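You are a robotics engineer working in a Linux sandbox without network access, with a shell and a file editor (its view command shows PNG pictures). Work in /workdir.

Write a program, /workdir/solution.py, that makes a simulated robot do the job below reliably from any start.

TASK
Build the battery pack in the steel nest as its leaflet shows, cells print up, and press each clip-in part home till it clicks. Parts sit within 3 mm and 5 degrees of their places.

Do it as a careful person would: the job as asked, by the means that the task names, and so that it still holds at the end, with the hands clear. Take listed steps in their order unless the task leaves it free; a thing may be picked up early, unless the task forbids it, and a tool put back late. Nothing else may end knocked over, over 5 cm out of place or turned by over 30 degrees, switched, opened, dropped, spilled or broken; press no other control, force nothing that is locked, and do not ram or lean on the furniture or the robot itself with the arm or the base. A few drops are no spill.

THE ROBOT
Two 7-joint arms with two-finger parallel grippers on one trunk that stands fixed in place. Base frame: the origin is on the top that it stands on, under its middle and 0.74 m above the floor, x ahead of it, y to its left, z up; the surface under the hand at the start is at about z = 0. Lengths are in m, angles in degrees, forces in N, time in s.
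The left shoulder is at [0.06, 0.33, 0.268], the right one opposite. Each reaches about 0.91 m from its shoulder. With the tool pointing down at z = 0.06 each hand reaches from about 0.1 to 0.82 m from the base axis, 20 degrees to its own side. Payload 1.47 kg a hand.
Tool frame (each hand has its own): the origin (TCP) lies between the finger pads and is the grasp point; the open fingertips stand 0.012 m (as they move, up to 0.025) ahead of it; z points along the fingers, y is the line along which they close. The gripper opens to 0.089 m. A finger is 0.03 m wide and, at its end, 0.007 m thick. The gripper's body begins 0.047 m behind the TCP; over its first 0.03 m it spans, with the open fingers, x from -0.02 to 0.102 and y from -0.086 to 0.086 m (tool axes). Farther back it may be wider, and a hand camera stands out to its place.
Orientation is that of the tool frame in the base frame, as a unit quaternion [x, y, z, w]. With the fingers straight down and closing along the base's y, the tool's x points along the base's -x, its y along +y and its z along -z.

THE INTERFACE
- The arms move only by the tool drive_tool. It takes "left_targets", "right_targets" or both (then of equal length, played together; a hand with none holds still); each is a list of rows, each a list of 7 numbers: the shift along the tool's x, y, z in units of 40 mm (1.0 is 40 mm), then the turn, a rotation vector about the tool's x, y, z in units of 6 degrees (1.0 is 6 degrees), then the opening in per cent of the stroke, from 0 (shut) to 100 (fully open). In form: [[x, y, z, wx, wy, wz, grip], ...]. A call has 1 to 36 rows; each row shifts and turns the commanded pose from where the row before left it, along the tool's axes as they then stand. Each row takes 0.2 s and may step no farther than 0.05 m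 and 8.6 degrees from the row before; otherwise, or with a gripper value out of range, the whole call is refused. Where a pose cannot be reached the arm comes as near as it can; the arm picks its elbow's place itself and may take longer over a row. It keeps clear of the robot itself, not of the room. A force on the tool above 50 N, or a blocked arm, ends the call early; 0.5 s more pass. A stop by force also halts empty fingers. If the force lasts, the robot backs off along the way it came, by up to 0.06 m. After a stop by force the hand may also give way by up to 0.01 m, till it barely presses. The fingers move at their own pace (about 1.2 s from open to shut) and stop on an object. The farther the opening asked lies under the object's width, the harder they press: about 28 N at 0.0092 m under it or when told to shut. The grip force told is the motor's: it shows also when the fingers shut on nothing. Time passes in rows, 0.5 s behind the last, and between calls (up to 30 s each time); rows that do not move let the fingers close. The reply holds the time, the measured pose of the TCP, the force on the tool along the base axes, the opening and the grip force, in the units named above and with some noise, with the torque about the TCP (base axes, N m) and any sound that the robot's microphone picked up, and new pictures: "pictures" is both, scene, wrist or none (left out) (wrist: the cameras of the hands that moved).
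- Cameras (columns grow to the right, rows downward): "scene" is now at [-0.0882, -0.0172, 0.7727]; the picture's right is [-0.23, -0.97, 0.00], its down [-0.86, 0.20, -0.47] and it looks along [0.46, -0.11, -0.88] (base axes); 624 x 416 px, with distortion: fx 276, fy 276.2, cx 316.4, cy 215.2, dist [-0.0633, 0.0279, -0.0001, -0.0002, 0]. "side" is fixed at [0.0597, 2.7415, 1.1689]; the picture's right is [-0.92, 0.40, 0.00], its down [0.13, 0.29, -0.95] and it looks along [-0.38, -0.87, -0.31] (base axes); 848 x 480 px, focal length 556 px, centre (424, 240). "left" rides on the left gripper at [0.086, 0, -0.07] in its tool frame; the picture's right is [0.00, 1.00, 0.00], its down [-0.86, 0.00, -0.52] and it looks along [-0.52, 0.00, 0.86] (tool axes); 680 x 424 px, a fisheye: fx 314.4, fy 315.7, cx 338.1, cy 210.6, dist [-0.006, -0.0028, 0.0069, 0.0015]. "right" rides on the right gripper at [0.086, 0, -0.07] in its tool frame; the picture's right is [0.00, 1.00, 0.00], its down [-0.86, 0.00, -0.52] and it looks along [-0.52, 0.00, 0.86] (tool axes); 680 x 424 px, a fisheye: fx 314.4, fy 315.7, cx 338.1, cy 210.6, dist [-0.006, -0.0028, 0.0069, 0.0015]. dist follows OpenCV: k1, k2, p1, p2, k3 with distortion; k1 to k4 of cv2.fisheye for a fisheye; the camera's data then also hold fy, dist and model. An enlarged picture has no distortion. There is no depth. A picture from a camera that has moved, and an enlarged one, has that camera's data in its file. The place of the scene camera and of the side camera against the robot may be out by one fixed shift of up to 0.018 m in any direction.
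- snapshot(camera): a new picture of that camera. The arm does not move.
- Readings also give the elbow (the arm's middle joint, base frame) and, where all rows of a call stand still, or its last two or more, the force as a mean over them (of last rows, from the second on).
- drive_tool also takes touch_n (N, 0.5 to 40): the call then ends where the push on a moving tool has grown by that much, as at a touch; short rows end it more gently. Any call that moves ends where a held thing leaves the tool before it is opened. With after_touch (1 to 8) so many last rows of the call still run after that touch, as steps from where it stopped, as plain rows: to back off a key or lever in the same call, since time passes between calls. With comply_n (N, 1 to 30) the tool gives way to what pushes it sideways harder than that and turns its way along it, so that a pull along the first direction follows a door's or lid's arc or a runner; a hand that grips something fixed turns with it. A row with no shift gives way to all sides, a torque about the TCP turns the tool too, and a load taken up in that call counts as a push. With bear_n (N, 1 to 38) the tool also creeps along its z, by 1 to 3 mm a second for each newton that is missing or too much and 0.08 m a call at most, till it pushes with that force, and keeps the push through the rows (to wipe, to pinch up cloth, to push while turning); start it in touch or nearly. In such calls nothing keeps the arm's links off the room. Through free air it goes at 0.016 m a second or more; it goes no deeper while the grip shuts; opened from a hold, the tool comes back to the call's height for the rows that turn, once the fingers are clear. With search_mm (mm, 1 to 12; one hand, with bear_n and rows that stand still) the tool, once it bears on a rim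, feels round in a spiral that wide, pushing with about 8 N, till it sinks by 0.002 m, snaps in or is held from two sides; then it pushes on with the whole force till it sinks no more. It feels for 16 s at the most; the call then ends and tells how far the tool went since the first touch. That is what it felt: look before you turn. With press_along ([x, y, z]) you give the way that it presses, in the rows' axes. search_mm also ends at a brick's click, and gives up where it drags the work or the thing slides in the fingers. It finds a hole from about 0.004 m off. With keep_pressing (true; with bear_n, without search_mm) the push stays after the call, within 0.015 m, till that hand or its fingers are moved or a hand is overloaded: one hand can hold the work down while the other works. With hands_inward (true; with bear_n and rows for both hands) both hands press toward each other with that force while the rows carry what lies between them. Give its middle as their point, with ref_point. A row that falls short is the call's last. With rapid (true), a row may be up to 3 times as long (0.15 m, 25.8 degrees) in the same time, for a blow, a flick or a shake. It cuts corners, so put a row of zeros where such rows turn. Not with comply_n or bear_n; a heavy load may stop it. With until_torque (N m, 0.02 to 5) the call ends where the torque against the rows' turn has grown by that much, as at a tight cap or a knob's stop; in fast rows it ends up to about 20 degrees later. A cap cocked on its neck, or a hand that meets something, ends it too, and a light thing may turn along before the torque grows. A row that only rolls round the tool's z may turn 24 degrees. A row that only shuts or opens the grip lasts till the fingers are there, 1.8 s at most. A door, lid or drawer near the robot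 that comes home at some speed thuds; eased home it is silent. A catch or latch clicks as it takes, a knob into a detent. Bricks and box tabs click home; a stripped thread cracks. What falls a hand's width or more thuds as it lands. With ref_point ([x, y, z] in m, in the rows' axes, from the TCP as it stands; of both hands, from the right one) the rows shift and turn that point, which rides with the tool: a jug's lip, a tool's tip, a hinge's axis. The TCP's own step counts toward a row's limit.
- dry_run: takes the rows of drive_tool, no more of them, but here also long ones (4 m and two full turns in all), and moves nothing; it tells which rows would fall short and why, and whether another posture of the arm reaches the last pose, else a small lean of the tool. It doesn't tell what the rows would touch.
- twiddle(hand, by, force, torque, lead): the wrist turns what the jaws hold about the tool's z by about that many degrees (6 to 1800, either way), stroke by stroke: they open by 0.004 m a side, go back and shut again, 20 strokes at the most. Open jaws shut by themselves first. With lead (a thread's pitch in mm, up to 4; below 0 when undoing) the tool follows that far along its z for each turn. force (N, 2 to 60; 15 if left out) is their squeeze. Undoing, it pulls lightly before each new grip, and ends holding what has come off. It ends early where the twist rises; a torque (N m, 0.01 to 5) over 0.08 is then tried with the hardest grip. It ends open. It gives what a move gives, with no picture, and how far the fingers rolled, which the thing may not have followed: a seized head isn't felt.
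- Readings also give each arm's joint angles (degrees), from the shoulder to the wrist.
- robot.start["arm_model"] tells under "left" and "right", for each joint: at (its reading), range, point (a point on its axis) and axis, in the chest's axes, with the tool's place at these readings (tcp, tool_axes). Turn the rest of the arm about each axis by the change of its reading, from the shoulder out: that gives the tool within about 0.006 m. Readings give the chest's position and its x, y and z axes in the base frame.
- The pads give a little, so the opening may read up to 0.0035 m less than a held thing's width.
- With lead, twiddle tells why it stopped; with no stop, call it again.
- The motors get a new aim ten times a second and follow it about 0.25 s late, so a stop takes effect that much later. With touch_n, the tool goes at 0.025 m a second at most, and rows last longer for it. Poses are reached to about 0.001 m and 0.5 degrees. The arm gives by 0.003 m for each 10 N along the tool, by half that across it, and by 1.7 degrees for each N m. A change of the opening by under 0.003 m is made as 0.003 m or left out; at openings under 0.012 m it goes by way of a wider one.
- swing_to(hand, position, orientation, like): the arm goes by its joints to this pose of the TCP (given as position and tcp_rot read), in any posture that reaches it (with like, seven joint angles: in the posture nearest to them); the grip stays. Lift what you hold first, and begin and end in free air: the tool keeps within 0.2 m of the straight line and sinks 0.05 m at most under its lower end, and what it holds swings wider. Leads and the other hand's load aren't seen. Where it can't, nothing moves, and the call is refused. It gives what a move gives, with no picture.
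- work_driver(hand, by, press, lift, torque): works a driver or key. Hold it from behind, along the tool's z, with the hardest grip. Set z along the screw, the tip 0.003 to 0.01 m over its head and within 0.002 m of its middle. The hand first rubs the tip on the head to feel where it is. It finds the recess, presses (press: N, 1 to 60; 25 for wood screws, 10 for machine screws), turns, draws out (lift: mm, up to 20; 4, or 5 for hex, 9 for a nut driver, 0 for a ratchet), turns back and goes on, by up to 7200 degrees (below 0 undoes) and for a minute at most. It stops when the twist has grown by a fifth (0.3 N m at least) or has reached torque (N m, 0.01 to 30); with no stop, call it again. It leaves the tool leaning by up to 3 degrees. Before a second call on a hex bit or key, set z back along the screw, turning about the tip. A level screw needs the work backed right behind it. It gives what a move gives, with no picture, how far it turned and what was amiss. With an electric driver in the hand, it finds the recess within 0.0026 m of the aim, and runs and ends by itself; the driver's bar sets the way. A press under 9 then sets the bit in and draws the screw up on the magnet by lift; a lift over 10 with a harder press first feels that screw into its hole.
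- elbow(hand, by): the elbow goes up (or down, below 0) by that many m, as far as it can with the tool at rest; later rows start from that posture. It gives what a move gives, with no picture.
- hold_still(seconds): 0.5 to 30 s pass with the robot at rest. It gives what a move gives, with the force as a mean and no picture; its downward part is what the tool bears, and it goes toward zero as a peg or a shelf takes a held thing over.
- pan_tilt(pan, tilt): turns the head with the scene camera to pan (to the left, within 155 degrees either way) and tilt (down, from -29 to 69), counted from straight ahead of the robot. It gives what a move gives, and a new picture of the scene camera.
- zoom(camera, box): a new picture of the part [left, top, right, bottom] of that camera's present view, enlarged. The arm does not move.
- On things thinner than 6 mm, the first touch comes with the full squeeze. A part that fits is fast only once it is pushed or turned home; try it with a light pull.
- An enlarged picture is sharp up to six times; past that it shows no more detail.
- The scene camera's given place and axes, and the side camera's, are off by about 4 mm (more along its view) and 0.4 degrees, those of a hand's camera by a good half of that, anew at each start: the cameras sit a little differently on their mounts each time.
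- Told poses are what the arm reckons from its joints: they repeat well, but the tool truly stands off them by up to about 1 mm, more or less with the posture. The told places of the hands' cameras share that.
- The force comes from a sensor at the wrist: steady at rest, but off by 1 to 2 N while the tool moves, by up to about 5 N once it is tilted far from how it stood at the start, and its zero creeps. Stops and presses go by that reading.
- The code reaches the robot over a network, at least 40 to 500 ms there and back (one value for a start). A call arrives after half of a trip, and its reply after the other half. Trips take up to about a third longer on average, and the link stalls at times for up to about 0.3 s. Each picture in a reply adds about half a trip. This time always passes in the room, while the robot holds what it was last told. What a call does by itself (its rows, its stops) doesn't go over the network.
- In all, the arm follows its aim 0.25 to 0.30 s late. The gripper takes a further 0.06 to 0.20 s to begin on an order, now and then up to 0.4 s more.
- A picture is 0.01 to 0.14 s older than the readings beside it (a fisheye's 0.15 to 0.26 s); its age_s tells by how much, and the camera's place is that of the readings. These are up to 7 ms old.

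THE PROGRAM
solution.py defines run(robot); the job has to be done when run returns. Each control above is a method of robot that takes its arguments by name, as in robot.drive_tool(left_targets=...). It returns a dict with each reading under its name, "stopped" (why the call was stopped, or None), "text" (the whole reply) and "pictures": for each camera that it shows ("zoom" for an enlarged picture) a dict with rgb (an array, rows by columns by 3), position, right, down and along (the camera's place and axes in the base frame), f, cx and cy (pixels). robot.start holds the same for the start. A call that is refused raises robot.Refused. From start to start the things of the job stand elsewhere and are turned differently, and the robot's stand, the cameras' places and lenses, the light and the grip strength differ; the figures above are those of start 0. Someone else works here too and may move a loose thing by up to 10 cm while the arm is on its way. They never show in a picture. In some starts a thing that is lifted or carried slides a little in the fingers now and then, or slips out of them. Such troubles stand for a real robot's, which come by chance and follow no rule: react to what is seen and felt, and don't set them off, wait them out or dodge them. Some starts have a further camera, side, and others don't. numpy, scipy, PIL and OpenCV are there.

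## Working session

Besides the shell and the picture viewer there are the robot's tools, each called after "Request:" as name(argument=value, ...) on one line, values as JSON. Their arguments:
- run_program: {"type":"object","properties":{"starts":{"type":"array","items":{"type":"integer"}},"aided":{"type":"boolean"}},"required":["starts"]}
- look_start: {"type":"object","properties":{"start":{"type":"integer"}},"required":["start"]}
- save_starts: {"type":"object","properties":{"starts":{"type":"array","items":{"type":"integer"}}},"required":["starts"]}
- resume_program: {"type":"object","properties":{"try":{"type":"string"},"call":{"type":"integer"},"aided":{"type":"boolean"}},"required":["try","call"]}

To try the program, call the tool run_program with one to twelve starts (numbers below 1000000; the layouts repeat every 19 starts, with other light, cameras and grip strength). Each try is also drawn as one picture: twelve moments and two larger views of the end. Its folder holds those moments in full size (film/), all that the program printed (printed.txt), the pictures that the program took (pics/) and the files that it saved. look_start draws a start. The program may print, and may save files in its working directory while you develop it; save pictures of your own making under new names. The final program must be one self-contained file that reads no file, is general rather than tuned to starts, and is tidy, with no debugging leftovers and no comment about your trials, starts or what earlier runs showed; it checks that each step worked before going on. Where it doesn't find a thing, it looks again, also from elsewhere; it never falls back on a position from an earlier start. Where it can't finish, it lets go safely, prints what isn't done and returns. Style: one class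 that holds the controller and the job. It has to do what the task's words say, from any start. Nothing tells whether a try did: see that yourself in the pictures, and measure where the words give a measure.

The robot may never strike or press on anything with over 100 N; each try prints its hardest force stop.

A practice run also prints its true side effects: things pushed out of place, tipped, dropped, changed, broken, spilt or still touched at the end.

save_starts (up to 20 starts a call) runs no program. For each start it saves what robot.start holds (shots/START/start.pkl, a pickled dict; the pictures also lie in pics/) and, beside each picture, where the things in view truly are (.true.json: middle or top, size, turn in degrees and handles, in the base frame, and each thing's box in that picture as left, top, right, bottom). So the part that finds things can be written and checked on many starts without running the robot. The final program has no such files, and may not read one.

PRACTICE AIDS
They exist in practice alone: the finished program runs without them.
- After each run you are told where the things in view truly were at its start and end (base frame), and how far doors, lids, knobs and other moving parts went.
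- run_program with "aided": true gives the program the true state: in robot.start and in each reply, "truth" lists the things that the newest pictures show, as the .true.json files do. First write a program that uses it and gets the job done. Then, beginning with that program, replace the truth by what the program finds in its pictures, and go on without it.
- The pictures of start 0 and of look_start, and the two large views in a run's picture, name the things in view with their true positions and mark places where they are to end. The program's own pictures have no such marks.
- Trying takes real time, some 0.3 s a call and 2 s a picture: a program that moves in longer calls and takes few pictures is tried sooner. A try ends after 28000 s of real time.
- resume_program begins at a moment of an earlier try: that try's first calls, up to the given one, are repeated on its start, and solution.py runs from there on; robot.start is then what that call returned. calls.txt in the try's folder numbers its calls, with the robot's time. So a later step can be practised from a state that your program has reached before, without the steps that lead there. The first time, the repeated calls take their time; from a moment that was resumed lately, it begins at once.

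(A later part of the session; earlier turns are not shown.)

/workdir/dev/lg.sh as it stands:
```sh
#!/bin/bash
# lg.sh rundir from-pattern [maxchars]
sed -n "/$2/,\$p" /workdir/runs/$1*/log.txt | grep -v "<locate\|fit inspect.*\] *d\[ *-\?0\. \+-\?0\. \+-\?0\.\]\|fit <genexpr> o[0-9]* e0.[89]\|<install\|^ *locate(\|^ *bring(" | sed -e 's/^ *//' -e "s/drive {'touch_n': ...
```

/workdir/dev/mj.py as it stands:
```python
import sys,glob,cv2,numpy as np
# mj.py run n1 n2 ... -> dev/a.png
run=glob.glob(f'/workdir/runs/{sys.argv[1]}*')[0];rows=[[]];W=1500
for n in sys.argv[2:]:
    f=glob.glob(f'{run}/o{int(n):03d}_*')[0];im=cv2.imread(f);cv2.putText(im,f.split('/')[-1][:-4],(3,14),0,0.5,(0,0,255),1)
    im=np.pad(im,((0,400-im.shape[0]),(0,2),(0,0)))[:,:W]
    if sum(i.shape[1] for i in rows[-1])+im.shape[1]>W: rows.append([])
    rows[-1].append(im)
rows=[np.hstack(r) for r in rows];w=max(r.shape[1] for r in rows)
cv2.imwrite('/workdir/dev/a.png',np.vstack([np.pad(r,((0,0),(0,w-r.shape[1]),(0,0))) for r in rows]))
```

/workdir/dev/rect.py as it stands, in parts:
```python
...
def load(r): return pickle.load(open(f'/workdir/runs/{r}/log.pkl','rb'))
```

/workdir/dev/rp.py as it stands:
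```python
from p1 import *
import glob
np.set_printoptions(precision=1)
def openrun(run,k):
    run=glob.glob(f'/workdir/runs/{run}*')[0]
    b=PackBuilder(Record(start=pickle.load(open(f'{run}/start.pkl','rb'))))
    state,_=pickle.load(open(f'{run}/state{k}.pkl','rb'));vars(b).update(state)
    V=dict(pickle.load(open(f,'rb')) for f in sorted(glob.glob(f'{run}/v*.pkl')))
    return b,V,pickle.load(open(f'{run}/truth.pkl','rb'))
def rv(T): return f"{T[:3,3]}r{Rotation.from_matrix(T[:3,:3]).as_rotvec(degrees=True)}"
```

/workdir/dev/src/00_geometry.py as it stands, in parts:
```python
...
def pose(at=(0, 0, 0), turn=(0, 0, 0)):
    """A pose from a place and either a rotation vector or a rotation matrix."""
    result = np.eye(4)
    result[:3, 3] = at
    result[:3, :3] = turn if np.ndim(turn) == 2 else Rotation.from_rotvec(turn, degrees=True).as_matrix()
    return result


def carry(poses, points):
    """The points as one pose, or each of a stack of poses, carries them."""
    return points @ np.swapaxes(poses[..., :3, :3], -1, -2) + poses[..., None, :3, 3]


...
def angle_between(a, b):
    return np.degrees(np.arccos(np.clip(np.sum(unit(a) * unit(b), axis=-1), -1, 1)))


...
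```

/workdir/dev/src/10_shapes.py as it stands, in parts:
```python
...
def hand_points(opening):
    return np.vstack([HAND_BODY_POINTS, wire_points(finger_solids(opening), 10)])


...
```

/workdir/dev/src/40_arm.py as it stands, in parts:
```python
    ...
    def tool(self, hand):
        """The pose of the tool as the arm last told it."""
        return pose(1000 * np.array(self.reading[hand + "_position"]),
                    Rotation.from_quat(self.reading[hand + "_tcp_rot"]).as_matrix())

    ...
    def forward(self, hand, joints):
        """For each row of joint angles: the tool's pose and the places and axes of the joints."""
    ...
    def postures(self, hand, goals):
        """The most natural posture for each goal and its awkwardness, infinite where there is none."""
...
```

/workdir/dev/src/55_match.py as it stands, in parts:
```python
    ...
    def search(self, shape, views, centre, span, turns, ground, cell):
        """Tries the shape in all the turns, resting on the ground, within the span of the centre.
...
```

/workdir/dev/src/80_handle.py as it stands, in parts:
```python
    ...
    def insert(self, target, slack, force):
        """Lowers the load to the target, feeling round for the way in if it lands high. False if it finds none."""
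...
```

```bash
cd /workdir/dev; ./lg.sh 035_start94 "^ *#360" 12000 | grep -v "^feel\|^fit pick\|dry:" | cut -c1-150; python mj.py 035_start94 31 32 33 38 42
```

```text
#360 t4 p[273.6 -254.6 76.8] F[-0.2 0.3 -0.2] gap28.8 g0 stopped in row 10 (right hand): the held thing left the tool; the commanded pose is now the m
<insert -> False
<bring -> False
put_away() @360 t976
<bring -> False
spot(spacer pad) -> False [-27.4 2.6 43.6]r[20.6 13.1 177.1]
identify o043 e0.96 c0.99 ev0.47 st0 [-27.6 2.8 38.2]r[-2.7 -179.8 -0.3] mk-0.0
best_plan(spacer pad) -> right SEAT cost4.7 w36.0 lean25/25 tip[-6.5 0. 7.1]
pick(spacer pad) @374 t1003
#375 drive {} p[233.4 -170.3 101.3] F[2.7 -0.2 1.1] gap43.1 g0 
#382 t2.5 p[273.5 -249.2 69.6] F[0.2 -0.4 0.6] gap42.8 g0 
#384 drive {} p[274.8 -248.5 70.2] F[0.7 -1.2 3.9] gap31.3 g8 
<measure_load -> True [-9.3 0. 28.1]r[-0.7 150.7 0.]
fit sight o046 e0.82 c0.92 ev1.79 st2 [0.1 2.9 15.7]r[-0. -0. -2.] d[2.9 -0.1 0.7]
<measure_load -> True [-9.4 0. 28.2]r[-0.7 150.8 0.2]
#396 t4 p[274.3 -245.5 70.7] F[0.7 -0.6 1.5] gap30.7 g6 TOUCH 
identify o048 e0.68 c0.92 ev0.37 st1 [-29.7 6.2 39.7]r[10.3 -5.6 174.2] mk-0.0
best_plan(spacer pad) -> right SEAT cost2.9 w36.0 lean8/0 tip[0. 0. 0.5]
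pick(spacer pad) @407 t1073
#408 drive {} p[246.6 -216.5 137.8] F[1. -0.7 0.5] gap43.1 g0 
#415 t2.5 p[273.9 -252.4 70.1] F[-0.1 -0.1 -0.4] gap43.1 g0 
#417 drive {} p[274.3 -252.4 70.3] F[-1.1 0. 2.2] gap30.7 g7 
fit <genexpr> o050 e0.70 c0.98 ev0.29 st3 [-29.8 4.2 67.7]r[4.4 -5.3 176.6] d[0.5 -0. -1.]
<measure_load -> True [-2.3 -0.1 27.9]r[-179.5 1.1 -10.1]
fit sight o051 e0.81 c0.91 ev1.91 st3 [-0.2 3.7 16.1]r[-0. 0. -2.] d[3.7 0.2 1.1]
<measure_load -> True [-2.5 -0.1 28.4]r[-178.9 1.1 -9.9]
#430 t4 p[275.3 -251.4 69.7] F[-0.1 -0.4 0.1] gap30.7 g7 TOUCH 
identify o053 e0.73 c0.91 ev0.40 st1 [-27.9 5.6 44.5]r[-5.1 -173.5 -1.9] mk-0.0
best_plan(spacer pad) -> right SEAT cost2.8 w36.0 lean7/0 tip[0. 0. 0.5]
pick(spacer pad) @441 t1161
#442 drive {} p[247.4 -217.7 137.6] F[0.8 -0.6 0.4] gap43.7 g0 
#449 t2.5 p[274.8 -252. 72.8] F[-0.5 -0.1 -0.2] gap43.7 g0 
#451 drive {} p[275. -252. 72.8] F[-0.3 -0.2 -0.2] gap28.5 g0 
<pick -> False
identify o055 e0.75 c0.92 ev0.43 st2 [-28.2 5.5 41.]r[10.1 0.6 176.5] mk-0.0
best_plan(spacer pad) -> right SEAT cost5.1 w36.0 lean23/30 tip[-5.6 0. 8.3]
pick(spacer pad) @462 t1197
#463 drive {} p[278. -252.2 153.2] F[-0.9 -0.1 -0.6] gap43.1 g0 
#470 t2.5 p[275.2 -249.9 75.5] F[0.4 -1. 0.7] gap43.1 g0 
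#472 drive {} p[275.8 -248.7 75.2] F[0.1 -0.9 0.5] gap29.1 g0 
<pick -> False
identify o057 e0.74 c0.92 ev0.42 st1 [-28.2 5.3 40.8]r[9.9 0.3 176.4] mk-0.0
best_plan(spacer pad) -> right SEAT cost6.7 w36.0 lean41/35 tip[4.6 0. 9.4]
pick(spacer pad) @483 t1231
#484 drive {} p[247.6 -217.6 144.5] F[0.6 -1. 0.2] gap43.1 g0 
#491 t2.5 p[276.1 -265.6 73.9] F[-0.8 1.2 -0.7] gap43.1 g0 
#493 drive {} p[275.4 -265.1 74.3] F[-0.6 1. 0.4] gap29.1 g0 
<pick -> False
identify o059 e0.62 c0.92 ev0.29 st2 [-29.2 4.7 45.2]r[179.3 -2.5 -11.5] mk-0.0
identify o060 e0.69 c0.96 ev0.31 st7 [-28.8 3.1 40.9]r[-4.1 -176.6 -0.6] mk-0.0
best_plan(spacer pad) -> right SEAT cost6.4 w36.0 lean33/30 tip[5.6 0. 8.3]
pick(spacer pad) @509 t1289
#510 drive {} p[303.5 -285.6 143.7] F[-0.9 0.3 -0.8] gap42.8 g0 
#524 t2.5 p[273.3 -258.6 71.3] F[-0.9 0.7 -0.7] gap42.8 g0 
#526 drive {} p[273.5 -258.7 70.9] F[-1.2 0.6 -0.4] gap31.3 g6 
<measure_load -> True [-9.8 -0.1 29.3]r[-171.9 0.3 -53.1]
#536 swing_to REFUSED it found no way there; nothing moved
travel(right) -> False
#543 swing_to REFUSED it found no way there; nothing moved
travel(right) -> False
#550 swing_to REFUSED it found no way there; nothing moved
travel(right) -> False
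<sight -> None
<bring -> False
put_away() @550 t1349
<measure_load -> True [-9.9 -0. 29.6]r[-171.5 0.2 -53.9]
#557 t4 p[348.9 -81.7 37.2] F[1.7 -1.3 1.] gap31.3 g6 TOUCH 
identify o064 e0.84 c0.98 ev0.58 st1 [-190.8 82.4 4.3]r[-173.9 -46. 0.1] mk-0.0
best_plan(spacer pad) -> right SEAT cost1.8 w36.0 lean0/0 tip[0. 0. 0.5]
pick(spacer pad) @568 t1403
#569 drive {} p[367.2 -14.9 80.8] F[0.3 -1.5 0.8] gap43.1 g0 
#576 t2.5 p[353.5 -89.4 31.9] F[-0.4 -0.7 0.2] gap43.1 g0 TOUCH 
#578 drive {} p[353. -89.9 33.3] F[-0.8 -1. 2.3] gap31.3 g7 
<measure_load -> True [-0.2 -0. 26.6]r[-0.1 179.8 -0.1]
fit sight o067 e0.77 c0.92 ev1.01 st2 [-0.2 3.1 15.7]r[0. 0. -1.8] d[3.1 0.2 0.7]
<measure_load -> True [0. -0. 26.3]r[-0. 179.9 -0.1]
#590 t4 p[274.5 -251.5 75.7] F[-0.3 -0.8 -0.5] gap31.3 g7 TOUCH 
#593 t4 p[274.1 -253. 66.9] F[-0.5 -1.2 0.] gap31.3 g7 TOUCH 
identify o069 e0.72 c0.91 ev0.41 st1 [-29.1 4.9 40.6]r[10.4 -0.1 176.9] mk-0.0
best_plan(spacer pad) -> left SEAT cost1.3 w36.0 lean7/0 tip[0. 0. 0.5]
pick(spacer pad) @605 t1497
park(right) -> True
fit calibrate o070 e0.78 c0.87 ev0.57 st3 [-994.9 -104.7 323.7]r[173.7 46.7 0.1] d[-0. -0. 0.]
#610 drive {} p[165.5 715.1 330.6] F[-0.3 -1.9 -0.6] gap43.1 g0 
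#618 t2.5 p[275.8 -255.5 71.4] F[-0.9 -1.6 -0.5] gap43.1 g0 
#620 drive {} p[275.4 -255.7 72.] F[-0.7 -1.6 -0.4] gap29.1 g0 
<pick -> False
identify o072 e0.84 c0.68 ev0.46 st2 [-26.8 5.5 38.6]r[-179.5 3.6 0.1] mk-0.0
best_plan(spacer pad) -> right SEAT cost5.8 w36.0 lean35/35 tip[4.6 0. 9.4]
pick(spacer pad) @631 t1549
park(left) -> True
#635 drive {} p[163. -714.2 330.7] F[0. -0.8 -0.3] gap43.1 g0 
#642 t2.5 p[275.7 -243.4 69.8] F[1.1 -1. 0.5] gap43.1 g0 
#644 drive {} p[275.5 -243.8 70.3] F[1.5 -1.7 3.1] gap30.7 g8 
<measure_load -> True [9.7 0. 28.6]r[0.5 -145.1 0.4]
fit sight o075 e0.75 c0.80 ev1.48 st3 [-0.9 3.2 16.4]r[-0.1 -0. -1.9] d[3.2 0.9 1.4]
<measure_load -> True [9.7 0. 28.5]r[0.5 -145. 0.5]
#656 t4 p[275.1 -242.5 75.9] F[1.3 -1.5 1.] gap30.7 g7 TOUCH 
#659 t4 p[274.5 -243.3 70.7] F[1. -1.5 1.1] gap30.7 g7 TOUCH 
identify o077 e0.77 c0.95 ev0.40 st4 [-29.4 4.8 37.7]r[3.9 -3.5 176.4] mk-0.0
best_plan(spacer pad) -> right SEAT cost5.7 w36.0 lean32/35 tip[-4.6 0. 9.4]
pick(spacer pad) @670 t1647
#671 drive {} p[314.9 -267.2 137.8] F[-1.3 0.1 -0.8] gap42.8 g0 
#679 t2.5 p[274.2 -243.5 73.9] F[1.2 -0.8 0.5] gap42.8 g0 
#681 drive {} p[273.8 -243.5 74.] F[-1.3 -0.9 1.2] gap29.1 g1 
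<pick -> False
identify o079 e0.67 c0.92 ev0.36 st1 [-29.3 7.1 43.9]r[-8. -173.1 -7.3] mk-0.0
best_plan(spacer pad) -> right rough cost5.0 w55.0 lean20/20 tip[-9. 2.4 3.6]
pick(spacer pad) @692 t1695
#693 drive {} p[276.8 -251.4 150.3] F[-0.7 -0.1 -0.6] gap62.0 g0 
#700 t2.5 p[275.4 -252.9 69.7] F[0.3 -0.8 -0.1] gap62.0 g0 
#702 drive {} p[277.1 -253.5 70.5] F[4.7 -4. 1.9] gap48.7 g2 
#703 drive {} p[277.6 -253.4 71.2] F[6.5 -5.2 3.8] gap46.5 g5 
<measure_load -> False [-9.9 -0.1 19.7]r[19.7 151.4 8.4]
put_away() @704 t1722
<bring -> False
park(right) -> True
```

View /workdir/dev/a.png

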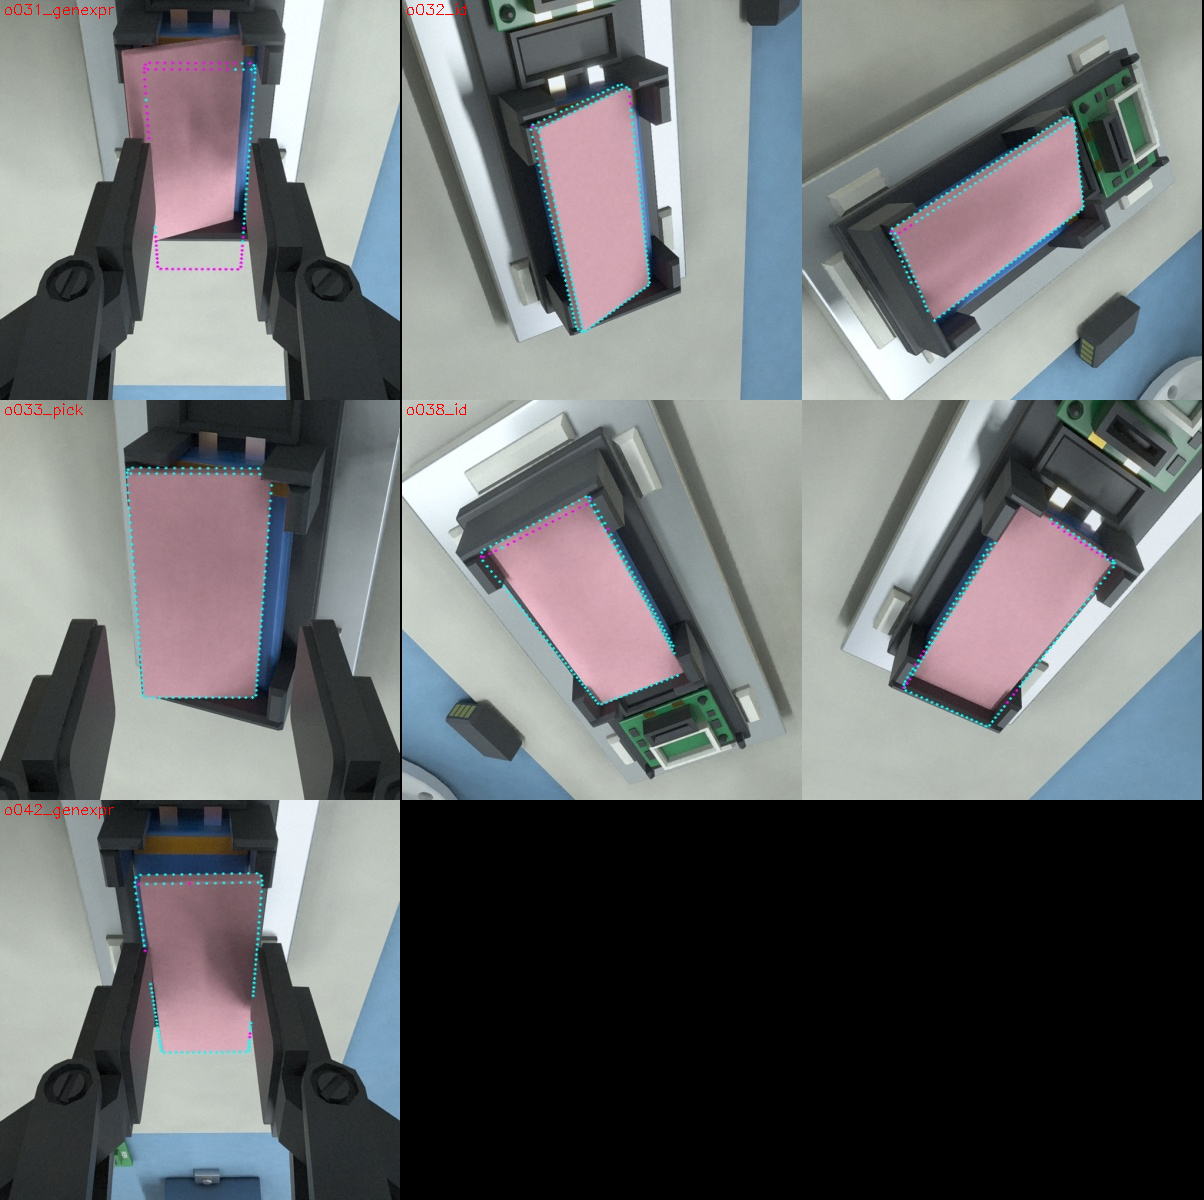

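```bash
cd /workdir/dev; python - <<'EOF'
import pickle
T=pickle.load(open('/workdir/runs/035_start94/truth.pkl','rb'))
print(T.keys())
for name in ('assembly nest','pack chassis','spacer pad','pack kit board'):
    last=None
    print(name)
    for c,t in T[name]:
        key=(t.get('centre') or t.get('middle'),t.get('yaw'),t.get('tilt'))
        if key!=last and c>230: print('  ',c,key)
        last=key
print(T['assembly nest'][-1])
EOF
```

```text
dict_keys(['pack chassis', 'pack cell', 'spacer pad', 'protection board', 'tab bridge', 'terminal block', 'fuse', 'pack cover', 'terminal cap', 'work t-shirt', 'new anvil', 'pack leaflet', 'anvil holder', 'pack kit board', 'die leaflet', 'folded work t-shirt', 'assembly nest', 'stop bar', 'upper die shoe', 'knurled nut', 'keeper plate'])
assembly nest
   306 ([0.273, -0.28, 0.018], -92.0, 0)
pack chassis
   286 ([0.271, -0.28, 0.038], -90.0, 0)
   306 ([0.274, -0.281, 0.039], -92.0, 2)
   307 ([0.274, -0.28, 0.038], -92.0, 0)
   328 ([0.273, -0.28, 0.038], -92.0, 0)
   417 ([0.274, -0.28, 0.038], -92.0, 0)
   493 ([0.273, -0.28, 0.038], -92.0, 0)
   620 ([0.274, -0.28, 0.038], -92.0, 0)
   645 ([0.273, -0.28, 0.038], -92.0, 0)
   656 ([0.273, -0.279, 0.038], -92.0, 0)
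   681 ([0.274, -0.28, 0.038], -92.0, 0)
   702 ([0.273, -0.279, 0.038], -92.0, 1)
   704 ([0.273, -0.279, 0.038], -92.0, 0)
spacer pad
   238 ([0.431, -0.148, 0.01], 161.0, 0)
   239 ([0.431, -0.149, 0.038], 161.0, 0)
   243 ([0.275, -0.253, 0.049], 90.0, 20)
   283 ([0.274, -0.253, 0.049], 90.0, 20)
   286 ([0.273, -0.253, 0.049], 90.0, 19)
   306 ([0.276, -0.253, 0.044], 88.0, 2)
   307 ([0.275, -0.253, 0.044], 88.0, 0)
   327 ([0.275, -0.253, 0.043], 88.0, 0)
   328 ([0.273, -0.252, 0.043], 88.0, 0)
   329 ([0.273, -0.252, 0.044], 88.0, 0)
   348 ([0.274, -0.252, 0.044], 89.0, 0)
   349 ([0.274, -0.252, 0.074], 89.0, 0)
   353 ([0.269, -0.25, 0.061], 90.0, 2)
   358 ([0.273, -0.25, 0.062], 88.0, 2)
   360 ([0.273, -0.253, 0.044], 88.0, 0)
   384 ([0.274, -0.253, 0.043], 88.0, 0)
   385 ([0.273, -0.253, 0.072], 88.0, 5)
   386 ([0.274, -0.253, 0.071], 88.0, 5)
   388 ([0.274, -0.253, 0.072], 88.0, 5)
   389 ([0.27, -0.252, 0.064], 90.0, 0)
   394 ([0.274, -0.252, 0.064], 88.0, 0)
   396 ([0.274, -0.251, 0.044], 88.0, 0)
   417 ([0.275, -0.252, 0.044], 87.0, 2)
   418 ([0.274, -0.252, 0.073], 87.0, 2)
   422 ([0.305, -0.252, 0.069], -45.0, 3)
   423 ([0.271, -0.253, 0.064], -90.0, 1)
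   428 ([0.275, -0.252, 0.064], -92.0, 1)
   430 ([0.274, -0.253, 0.044], -92.0, 0)
   493 ([0.273, -0.251, 0.043], -92.0, 0)
   494 ([0.273, -0.251, 0.044], -92.0, 0)
   526 ([0.273, -0.251, 0.043], -92.0, 0)
   527 ([0.274, -0.251, 0.073], -92.0, 1)
   533 ([0.34, -0.251, 0.212], -92.0, 1)
   535 ([0.34, -0.252, 0.212], -92.0, 1)
   552 ([0.353, -0.091, 0.019], 120.0, 1)
   555 ([0.353, -0.089, 0.02], 120.0, 1)
   556 ([0.353, -0.09, 0.02], 120.0, 1)
   557 ([0.353, -0.09, 0.01], 120.0, 0)
   579 ([0.353, -0.09, 0.039], 120.0, 0)
   583 ([0.269, -0.251, 0.065], 90.0, 1)
   585 ([0.27, -0.251, 0.065], 90.0, 1)
   586 ([0.269, -0.251, 0.065], 90.0, 1)
   588 ([0.275, -0.251, 0.065], 88.0, 1)
   589 ([0.274, -0.251, 0.064], 88.0, 1)
   590 ([0.274, -0.251, 0.052], 88.0, 1)
   591 ([0.274, -0.251, 0.055], 88.0, 1)
   592 ([0.273, -0.252, 0.055], 88.0, 1)
   593 ([0.274, -0.252, 0.044], 88.0, 0)
   620 ([0.275, -0.252, 0.043], 88.0, 0)
   621 ([0.275, -0.252, 0.044], 88.0, 0)
   645 ([0.274, -0.252, 0.073], 88.0, 0)
   649 ([0.215, -0.252, 0.082], 90.0, 0)
   650 ([0.216, -0.252, 0.082], 90.0, 0)
   654 ([0.275, -0.251, 0.064], 88.0, 1)
   655 ([0.274, -0.251, 0.064], 88.0, 0)
   656 ([0.274, -0.251, 0.049], 88.0, 8)
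   657 ([0.274, -0.25, 0.051], 88.0, 8)
   658 ([0.274, -0.251, 0.051], 88.0, 8)
   659 ([0.274, -0.251, 0.044], 88.0, 0)
   681 ([0.276, -0.252, 0.044], 88.0, 0)
   682 ([0.276, -0.251, 0.044], 88.0, 0)
   702 ([0.274, -0.251, 0.044], 88.0, 1)
   703 ([0.275, -0.251, 0.044], 88.0, 1)
   704 ([0.273, -0.251, 0.044], 88.0, 0)
pack kit board
(706, {'name': 'assembly nest', 'centre': [0.273, -0.28, 0.018], 'size': [0.176, 0.084, 0.02], 'yaw': -92.0, 'tilt': 0, 'foot_top_z': [0.008, 0.028]})
```

```bash
cd /workdir/dev; cat > st5.py <<'EOF'
import pickle,glob,sys,numpy as np
for f in sorted(sum([glob.glob(f'/workdir/runs/{p}*/truth.pkl') for p in sys.argv[1:]],[])):
    T=pickle.load(open(f,'rb'));out=[]
    for name in T:
        if name in ('pack chassis','pack cell','spacer pad','protection board','tab bridge','terminal block','fuse','pack cover','terminal cap','folded work t-shirt'): continue
        last=None
        for c,t in T[name]:
            v=np.concatenate([np.ravel(x) for k,x in t.items() if k not in('name','box','yaw','tilt','size') and isinstance(x,list)]+[[t.get('yaw',0)/1000]]).astype(float)
            if last is not None and len(v)==len(last) and np.abs(v-last).max()>0.0025: out.append(f'{name} {lc}->{c} {1000*np.abs(v-last).max():.0f}')
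            last,lc=v,c
    if out: print(f.split('/')[3],out[:6])
EOF
python st5.py 01 02 03
```

```text
014_start23 ['work t-shirt 458->459 199', 'work t-shirt 459->499 21']
017_start45 ['work t-shirt 383->384 11']
022_start63 ['work t-shirt 158->159 28', 'work t-shirt 162->241 5', 'work t-shirt 463->464 12', 'work t-shirt 468->469 5', 'work t-shirt 497->498 4', 'work t-shirt 498->499 4']
022_start74 ['work t-shirt 479->510 10']
035_start92 ['work t-shirt 569->570 13', 'work t-shirt 572->573 9', 'work t-shirt 573->574 11', 'work t-shirt 577->578 11']
035_start94 ['assembly nest 305->306 3']
035_start95 ['work t-shirt 353->393 15']
035_start99 ['work t-shirt 336->351 10']
```

```bash
cd /workdir/dev; ctx(){ echo "== $1 $2"; awk -v a=$2 -v b=$3 '{ if (match($0,/[@#][0-9]+/)) n=substr($0,RSTART+1,RLENGTH-1)+0; if (n>=a && n<=b) print }' /workdir/runs/$1/log.txt | sed -e 's/  */ /g' | cut -c1-170 | head -${4:-12}; }; ctx 035_start92 555 578 14;  ctx 035_start95 345 393 16; ctx 035_start99 325 351; ctx 022_start74 470 510;  python - <<'EOF'
import pickle,glob,sys
sys.path.insert(0,'.')
from rp import *
for run,a,b_ in (('035_start92',560,580),('035_start95',350,395),('035_start99',330,353)):
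    b,V,T=openrun(run,5)
    for c in V:
        if a<=c<=b_:
            v=V[c];P=carry(v.tool,hand_points(89));k=np.argmin(norm(P-[150,-500,70],axis=1))
            print(run,c,v.hand,rv(v.tool),'lean',angle_between(v.tool[:3,2],-Z).round(),'nearest',P[k])
EOF
```

```text
== 035_start92 555
 pick(fuse) @567 t1430
 #568 drive {} p[ 297.1 -357.7 110.1] F[-1. -0.3 0.4] gap26.0 g0 
 fit pick o070 e0.83 c1.00 ev0.71 st1 [261. 36.5 3.5]r[ 99.5 -43.5 99.3] d[0.3 0.2 0.8]
 #575 drive {'touch_n': 2.5} p[ 284.4 -361.2 33.7] F[-1. -0.9 0.3] gap25.5 g0 TOUCH 
 feel(right) -> 2.05
 #577 drive {} p[ 284.1 -360.6 34.8] F[-0.8 0. 1.2] gap18.9 g24 
 fit <genexpr> o071 e0.80 c1.00 ev0.62 st2 [260.4 36.2 33.5]r[101.5 -44.8 97. ] d[-0.6 -0.7 -0.1]
 <measure_load -> True [-6. 0.1 37.1]r[172.4 0.3 -49.7]
== 035_start95 345
 #347 drive {'touch_n': 2.5} p[ 141.3 -157.2 28.5] F[0.1 0.1 0.8] gap35.1 g0 TOUCH 
 feel(right) -> 3.13
 #349 drive {} p[ 141. -158.1 29.5] F[ 0.3 -0.1 0.2] gap28.1 g18 
 fit <genexpr> o046 e0.82 c0.85 ev0.80 st3 [ 51. -135.9 28. ]r[-118.3 -17.5 -118.2] d[-0.4 1.1 -1.1]
 <measure_load -> True [-18.2 0. 33.5]r[ -0.1 109.7 0.1]
 bring([.]) @352 t949
 fit sight o047 e0.83 c0.71 ev1.73 st1 [ 0.2 1.6 16.1]r[-0. 0. -0.1] d[ 1.6 -0.2 1.1]
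 fit <genexpr> o048 e0.84 c0.59 ev0.84 st0 [21.9 -0.3 56.2]r[ 0.2 -0.5 0.2] d[-0. -0.1 0. ]
 <measure_load -> True [-18.1 0. 33.4]r[ -0.2 109.7 -0.1]
 #362 drive {'touch_n': 4} p[ 271. -127.5 59.1] F[1.1 2.2 2.1] gap28.1 g18 
 inspect(tab bridge) @364 t1377
 fit inspect o049 e0.84 c0.79 ev0.80 st1 [23.2 0.3 24.7]r[ 0. -0.1 -0.2]
 <inspect -> None [0.9 0.3 1.9]r[ 0. -0.1 -0.2] off1.0,1.9
 press(tab bridge) @373 t1531
 #377 drive {'touch_n': 3.0} p[ 269.2 -101.3 79.7] F[-0.1 0.2 0.4] gap0.0 g22 TOUCH 
 feel(right) -> 4.94
== 035_start99 325
 #327 drive {'touch_n': 2.5} p[ 228. -227.9 36.2] F[-0.3 -0.2 -1.3] gap34.8 g0 TOUCH 
 feel(right) -> 2.39
 #329 drive {} p[ 228.6 -229.1 36.6] F[-0.2 -0.3 -1.2] gap27.9 g16 
 fit <genexpr> o042 e0.77 c0.98 ev0.68 st1 [176.7 -48.7 36.5]r[-11.5 -89.4 -11.3] d[-0.2 -0.4 -1. ]
 <measure_load -> True [-18.6 -0.1 32.2]r[ 0. 110.1 0.2]
 bring([.]) @332 t917
 #334 drive {} p[ 249.3 -189.8 94.5] F[-0.1 0. -1.6] gap23.7 g0 stopped in row 21 (right hand): the held thing left the tool; the commanded pose is now the measured one 
 fit sight o043 e0.80 c0.75 ev1.60 st2 [-0.5 0.8 16.7]r[0. 0.1 0.1] d[0.8 0.5 1.7]
 fit <genexpr> o044 e0.63 c0.26 ev0.37 st6 [20.5 -0.1 55.6]r[ 0.2 9.2 -0.1] d[ 0.1 1.4 -1.1]
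 <measure_load -> False [-17.9 -0.4 36.8]r[ 0.1 140.4 -0.2]
 <bring -> False
 put_away() @343 t1063
== 022_start74 470
 #475 drive {'touch_n': 2.5} p[ 69.3 -216.3 28.7] F[-0.6 0.2 0.5] gap35.2 g0 TOUCH 
 feel(right) -> 2.49
 #477 drive {} p[ 69.3 -216.1 29.2] F[-0.1 0.1 0.3] gap28.1 g16 
 <measure_load -> True [-17.9 -0. 16. ]r[-0. 50. 0.]
 bring([.]) @478 t994
 <measure_load -> True [-17.9 -0. 16. ]r[-0. 50. 0.]
 #484 drive {'touch_n': 4} p[ 412.3 -200.6 37. ] F[-0.2 0.5 0.5] gap28.1 g16 TOUCH 
 feel(right) -> 1.81
 locate(tab bridge) @486 t1288
 identify o055 e0.83 c1.00 ev0.95 st1 [ 23.9 141.5 5.8]r[ -0.6 -90.7 -0.4] mk0.6
 <locate -> True [ 23.9 141.5 5.1]r[ -0.5 -90. -0.5]
 best_plan(tab bridge) -> right SEAT cost6.4 w28.0 lean60/30 tip[ 9. 0. 15.1]
035_start92 563 right [ 311.6 -341.   108.1]r[172.3  46.7  -9.1] lean 6.0 nearest [ 323.4 -393.8   99.3]
035_start92 567 right [ 297.1 -357.7  110.2]r[-124.4  124.     6.5] lean 6.0 nearest [ 273.4 -472.   163.6]
035_start92 572 right [ 284.  -361.2   63.4]r[-130.2  -51.2  -75.1] lean 60.0 nearest [ 158.8 -478.   106.8]
035_start92 580 right [ 284.4 -360.    64. ]r[-130.   -50.9  -75.5] lean 60.0 nearest [ 159.2 -492.6  112.1]
035_start95 352 right [ 141.8 -157.4   59.4]r[-133.6   99.2   23.5] lean 20.0 nearest [ 158.6 -296.2  122.1]
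035_start95 357 right [ 269.4 -126.8   91.2]r[-83.4 -84.2 -58.6] lean 70.0 nearest [ 222.9 -415.9  145.6]
035_start95 359 right [ 269.4 -126.8   91.2]r[-83.4 -84.2 -58.6] lean 70.0 nearest [ 222.9 -415.9  145.6]
035_start95 369 right [294.8 -88.8 182.3]r[169.2  45.7 -19.1] lean 13.0 nearest [ 305.8 -142.2  176.1]
035_start95 373 right [ 268.8 -130.3  181.2]r[-120.2  120.7   14.1] lean 13.0 nearest [ 244.5 -250.1  220.2]
035_start95 387 right [ 298.4 -102.8  181. ]r[-178.6   -0.4   20.3] lean 13.0 nearest [ 298.5 -193.6  242.2]
035_start95 391 right [256.2 -77.9 180.7]r[ 84.6 146.1  -9.7] lean 13.0 nearest [ 220.1 -118.6  174.4]
035_start95 395 right [ 324.  -288.8  104.2]r[156.1 -13.1  -2.6] lean 23.0 nearest [ 300.1 -336.9  115.3]
035_start99 332 right [ 228.4 -229.    66.9]r[131.6 101.8 -23. ] lean 20.0 nearest [ 178.8 -234.8   62.6]
035_start99 341 right [ 269.5 -126.1   91.4]r[-83.9 -83.8 -59.2] lean 70.0 nearest [ 219.4 -414.8  145. ]
035_start99 343 right [ 269.5 -126.1   91.4]r[-83.9 -83.8 -59.2] lean 70.0 nearest [ 219.4 -414.8  145. ]
035_start99 349 right [ 315.7 -146.7  346.2]r[ -63.4 -153.2   -8.9] lean 15.0 nearest [ 287.9 -191.8  332.1]
035_start99 353 right [ 137.6 -158.7   96. ]r[ -30.7 -169.2   34.7] lean 23.0 nearest [ 134.  -212.3  107. ]
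```

```bash
cd /workdir/dev; python - <<'EOF'
from rp import *
b,V,T=openrun('035_start95',5)
for P in (pose((271,-127.5,59.1),(-83.4,-84.2,-58.6)),pose((284.4,-361.2,33.7),(-130.2,-51.2,-75.1)),pose((141.3,-157.2,28.5),(-133.6,99.2,23.5))):
    j,c=b.postures('right',P[None]);t,pl,ax=b.forward('right',j);print(j,c);print(pl[0]);print(carry(inv(P),pl[0])[4:])
for c,t in T['work t-shirt']:
    if 340<c<400: print(c,t)
EOF
ls /workdir/runs/035_start95/film | head -30
```

```text
[[  91.   -50.5 -105.6  169.9   53.3   23.8 -157.1]] [1.1]
[[  60.  -330.1  268. ]
 [  60.  -330.1  268. ]
 [  64.  -556.1  454.5]
 [ 114.8 -564.1  443.6]
 [ 242.  -335.5  209.4]
 [ 242.  -335.5  209.4]
 [ 271.6 -268.2  110.5]]
[[  70.   -29.6 -246.8]
 [  70.   -29.6 -246.8]
 [  -0.     0.  -149.8]]
[[  28.8  -32.   -99.3  175.9   49.7   32.1 -158.2]] [1.8]
[[  60.  -330.1  268. ]
 [  60.  -330.1  268. ]
 [ -76.2 -405.   516.5]
 [ -57.4 -453.8  512. ]
 [ 134.9 -462.6  218.3]
 [ 134.9 -462.6  218.3]
 [ 189.6 -449.8  108.6]]
[[  70.6  -28.2 -246.8]
 [  70.6  -28.2 -246.8]
 [  -0.     0.  -149.8]]
[[ 111.7  -18.1  -75.8  165.4 -173.8  -12.5  -77.2]] [3.9]
[[  60.  -330.1  268. ]
 [  60.  -330.1  268. ]
 [  93.7 -414.6  546.6]
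 [ 136.4 -384.3  550.6]
 [ 231.8 -201.5  266.3]
 [ 231.8 -201.5  266.3]
 [ 155.9 -206.3  169.3]]
[[ -16.9  -74.1 -246.8]
 [ -16.9  -74.1 -246.8]
 [  -0.     0.  -149.8]]
342 {'name': 'work t-shirt', 'centre': [0.134, -0.544, 0.046], 'corners': [[0.033, -0.638, 0.014], [0.228, -0.624, 0.005], [0.251, -0.498, 0.009], [0.048, -0.457, 0.07]], 'top_z': 0.141, 'own_corners': [[0.092, -0.641, 0.002], [0.11, -0.61, 0.002], [0.173, -0.641, 0.031], [0.16, -0.639, 0.004]], 'lies_open': 0.12, 'neck': [0.156, -0.485, 0.079]}
343 {'name': 'work t-shirt', 'centre': [0.134, -0.544, 0.046], 'corners': [[0.033, -0.638, 0.014], [0.228, -0.624, 0.005], [0.251, -0.498, 0.009], [0.048, -0.457, 0.07]], 'top_z': 0.141, 'own_corners': [[0.092, -0.641, 0.002], [0.11, -0.61, 0.002], [0.173, -0.641, 0.031], [0.16, -0.639, 0.004]], 'lies_open': 0.12, 'neck': [0.156, -0.485, 0.079]}
344 {'name': 'work t-shirt', 'centre': [0.134, -0.544, 0.046], 'corners': [[0.033, -0.638, 0.014], [0.228, -0.624, 0.005], [0.251, -0.498, 0.009], [0.048, -0.457, 0.07]], 'top_z': 0.141, 'own_corners': [[0.092, -0.641, 0.002], [0.11, -0.61, 0.002], [0.173, -0.641, 0.031], [0.16, -0.639, 0.004]], 'lies_open': 0.12, 'neck': [0.156, -0.485, 0.079]}
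345 {'name': 'work t-shirt', 'centre': [0.134, -0.544, 0.046], 'corners': [[0.033, -0.638, 0.014], [0.228, -0.624, 0.005], [0.251, -0.498, 0.009], [0.048, -0.457, 0.07]], 'top_z': 0.141, 'own_corners': [[0.092, -0.641, 0.002], [0.11, -0.61, 0.002], [0.173, -0.641, 0.031], [0.16, -0.639, 0.004]], 'lies_open': 0.12, 'neck': [0.156, -0.485, 0.079]}
346 {'name': 'work t-shirt', 'centre': [0.134, -0.544, 0.046], 'corners': [[0.033, -0.638, 0.014], [0.228, -0.624, 0.005], [0.251, -0.498, 0.009], [0.048, -0.457, 0.07]], 'top_z': 0.141, 'own_corners': [[0.092, -0.641, 0.002], [0.11, -0.61, 0.002], [0.173, -0.641, 0.031], [0.16, -0.639, 0.004]], 'lies_open': 0.12, 'neck': [0.156, -0.485, 0.079]}
347 {'name': 'work t-shirt', 'centre': [0.134, -0.544, 0.046], 'corners': [[0.033, -0.638, 0.014], [0.228, -0.624, 0.005], [0.251, -0.498, 0.009], [0.048, -0.457, 0.07]], 'top_z': 0.141, 'own_corners': [[0.092, -0.641, 0.002], [0.11, -0.61, 0.002], [0.173, -0.641, 0.031], [0.16, -0.639, 0.004]], 'lies_open': 0.12, 'neck': [0.156, -0.485, 0.079]}
348 {'name': 'work t-shirt', 'centre': [0.134, -0.544, 0.046], 'corners': [[0.033, -0.638, 0.014], [0.228, -0.624, 0.005], [0.251, -0.498, 0.009], [0.048, -0.457, 0.07]], 'top_z': 0.141, 'own_corners': [[0.092, -0.641, 0.002], [0.11, -0.61, 0.002], [0.173, -0.641, 0.031], [0.16, -0.639, 0.004]], 'lies_open': 0.12, 'neck': [0.156, -0.485, 0.079]}
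349 {'name': 'work t-shirt', 'centre': [0.134, -0.544, 0.046], 'corners': [[0.033, -0.638, 0.014], [0.228, -0.624, 0.005], [0.251, -0.498, 0.009], [0.048, -0.457, 0.07]], 'top_z': 0.141, 'own_corners': [[0.092, -0.641, 0.002], [0.11, -0.61, 0.002], [0.173, -0.641, 0.031], [0.16, -0.639, 0.004]], 'lies_open': 0.12, 'neck': [0.156, -0.485, 0.079]}
350 {'name': 'work t-shirt', 'centre': [0.134, -0.544, 0.046], 'corners': [[0.033, -0.638, 0.014], [0.228, -0.624, 0.005], [0.251, -0.498, 0.009], [0.048, -0.457, 0.07]], 'top_z': 0.141, 'own_corners': [[0.092, -0.641, 0.002], [0.11, -0.61, 0.002], [0.173, -0.641, 0.031], [0.16, -0.639, 0.004]], 'lies_open': 0.12, 'neck': [0.156, -0.485, 0.079]}
351 {'name': 'work t-shirt', 'centre': [0.134, -0.544, 0.046], 'corners': [[0.033, -0.638, 0.014], [0.228, -0.624, 0.005], [0.251, -0.498, 0.009], [0.048, -0.457, 0.07]], 'top_z': 0.141, 'own_corners': [[0.092, -0.641, 0.002], [0.11, -0.61, 0.002], [0.173, -0.641, 0.031], [0.16, -0.639, 0.004]], 'lies_open': 0.12, 'neck': [0.156, -0.485, 0.079]}
352 {'name': 'work t-shirt', 'centre': [0.134, -0.544, 0.046], 'corners': [[0.033, -0.638, 0.014], [0.228, -0.624, 0.005], [0.251, -0.498, 0.009], [0.048, -0.457, 0.07]], 'top_z': 0.141, 'own_corners': [[0.092, -0.641, 0.002], [0.11, -0.61, 0.002], [0.173, -0.641, 0.031], [0.16, -0.639, 0.004]], 'lies_open': 0.12, 'neck': [0.156, -0.485, 0.079]}
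353 {'name': 'work t-shirt', 'centre': [0.134, -0.544, 0.046], 'corners': [[0.033, -0.638, 0.014], [0.228, -0.624, 0.005], [0.251, -0.498, 0.009], [0.048, -0.457, 0.07]], 'top_z': 0.141, 'own_corners': [[0.092, -0.641, 0.002], [0.11, -0.61, 0.002], [0.173, -0.641, 0.031], [0.16, -0.639, 0.004]], 'lies_open': 0.12, 'neck': [0.156, -0.485, 0.079]}
393 {'name': 'work t-shirt', 'centre': [0.136, -0.542, 0.043], 'corners': [[0.033, -0.639, 0.015], [0.229, -0.624, 0.004], [0.262, -0.498, 0.015], [0.055, -0.448, 0.056]], 'top_z': 0.122, 'own_corners': [[0.092, -0.641, 0.002], [0.11, -0.61, 0.002], [0.177, -0.64, 0.033], [0.16, -0.639, 0.003]], 'lies_open': 0.13, 'neck': [0.157, -0.472, 0.064]}
394 {'name': 'work t-shirt', 'centre': [0.136, -0.542, 0.043], 'corners': [[0.033, -0.639, 0.015], [0.229, -0.624, 0.004], [0.262, -0.498, 0.015], [0.055, -0.448, 0.056]], 'top_z': 0.122, 'own_corners': [[0.092, -0.641, 0.002], [0.11, -0.61, 0.002], [0.177, -0.64, 0.033], [0.16, -0.639, 0.003]], 'lies_open': 0.13, 'neck': [0.157, -0.472, 0.064]}
395 {'name': 'work t-shirt', 'centre': [0.136, -0.542, 0.043], 'corners': [[0.033, -0.639, 0.015], [0.229, -0.624, 0.004], [0.262, -0.498, 0.015], [0.055, -0.448, 0.056]], 'top_z': 0.122, 'own_corners': [[0.092, -0.641, 0.002], [0.11, -0.61, 0.002], [0.177, -0.64, 0.033], [0.16, -0.639, 0.003]], 'lies_open': 0.13, 'neck': [0.157, -0.472, 0.064]}
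396 {'name': 'work t-shirt', 'centre': [0.136, -0.542, 0.043], 'corners': [[0.033, -0.639, 0.015], [0.229, -0.624, 0.004], [0.262, -0.498, 0.015], [0.055, -0.448, 0.056]], 'top_z': 0.122, 'own_corners': [[0.092, -0.641, 0.002], [0.11, -0.61, 0.002], [0.177, -0.64, 0.033], [0.16, -0.639, 0.003]], 'lies_open': 0.13, 'neck': [0.157, -0.472, 0.064]}
397 {'name': 'work t-shirt', 'centre': [0.136, -0.542, 0.043], 'corners': [[0.033, -0.639, 0.015], [0.229, -0.624, 0.004], [0.262, -0.498, 0.015], [0.055, -0.448, 0.056]], 'top_z': 0.122, 'own_corners': [[0.092, -0.641, 0.002], [0.11, -0.61, 0.002], [0.177, -0.64, 0.033], [0.16, -0.639, 0.003]], 'lies_open': 0.13, 'neck': [0.157, -0.472, 0.064]}
398 {'name': 'work t-shirt', 'centre': [0.136, -0.542, 0.043], 'corners': [[0.033, -0.639, 0.015], [0.229, -0.624, 0.004], [0.262, -0.498, 0.015], [0.055, -0.448, 0.056]], 'top_z': 0.122, 'own_corners': [[0.092, -0.641, 0.002], [0.11, -0.61, 0.002], [0.177, -0.64, 0.033], [0.16, -0.639, 0.003]], 'lies_open': 0.13, 'neck': [0.157, -0.472, 0.064]}
399 {'name': 'work t-shirt', 'centre': [0.136, -0.542, 0.043], 'corners': [[0.033, -0.639, 0.015], [0.229, -0.624, 0.004], [0.262, -0.498, 0.015], [0.055, -0.448, 0.056]], 'top_z': 0.122, 'own_corners': [[0.092, -0.641, 0.002], [0.11, -0.61, 0.002], [0.177, -0.64, 0.033], [0.16, -0.639, 0.003]], 'lies_open': 0.13, 'neck': [0.157, -0.472, 0.064]}
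00_0s.png
01_39s.png
02_99s.png
03_133s.png
04_194s.png
05_271s.png
06_376s.png
07_523s.png
08_722s.png
09_848s.png
10_996s.png
11_1130s.png
```

View /workdir/runs/035_start95/film.png

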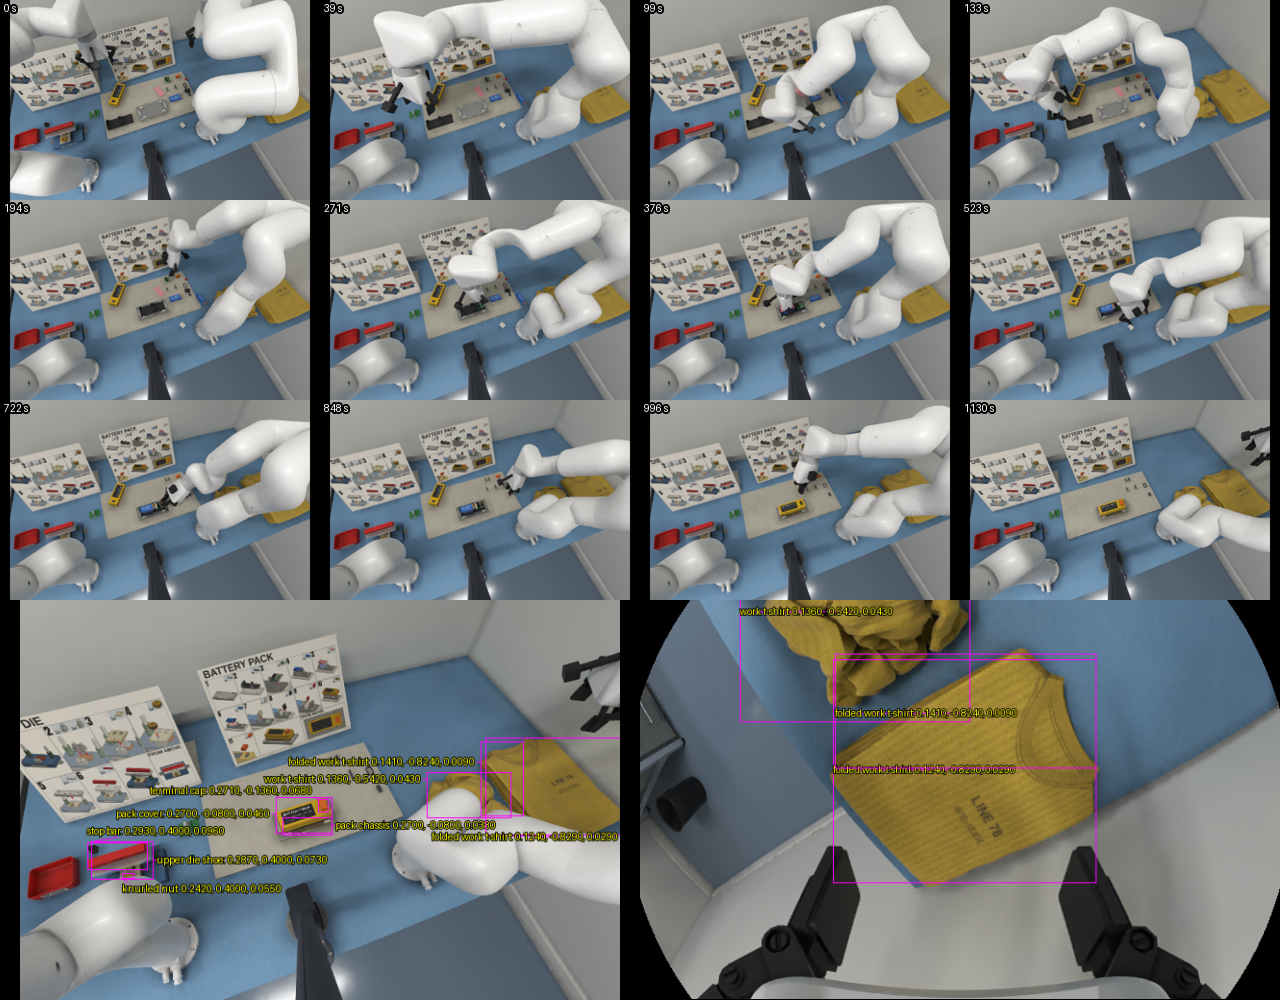

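```bash
cd /workdir/dev; cat > st6.py <<'EOF'
import pickle,glob,sys,re,numpy as np
K={'pack chassis':'chassis','spacer pad':'spacer pad','protection board':'protection board','tab bridge':'tab bridge','terminal block':'terminal block','fuse':'fuse','pack cover':'cover','terminal cap':'terminal cap','pack cell':'cell'}
n=0
for f in sorted(sum([glob.glob(f'/workdir/runs/{p}*/truth.pkl') for p in sys.argv[1:]],[])):
    T=pickle.load(open(f,'rb'));log=open(f.replace('truth.pkl','log.txt')).read();out=[];n+=1
    for name,kind in K.items():
        m=re.search(r'pick\('+kind+r'\) @(\d+)',log)
        if not m or name not in T: continue
        first=int(m[1])+6;seen=[]
        for c,t in T[name]:
            if c>first: break
            p=1000*np.array(t['centre'])
            if all(np.linalg.norm(p-q)>6 for _,q in seen): seen.append((c,p))
        if len(seen)>(2 if kind=='cell' else 1): out.append(f'{kind} @{seen[-1][0]} (pick {first-6}) {min(np.linalg.norm(seen[-1][1]-q) for _,q in seen[:-1]):.0f}mm')
    if out: print(f.split('/')[3],out)
print(n)
EOF
python st6.py 014 017 022 031 035
```

```text
014_start19 ['spacer pad @247 (pick 243) 64mm']
017_start39 ['cell @271 (pick 268) 31mm']
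017_start48 ['cell @224 (pick 221) 73mm']
031_start86 ['cover @268 (pick 976) 13mm']
035_start95 ['tab bridge @303 (pick 299) 59mm']
49
```

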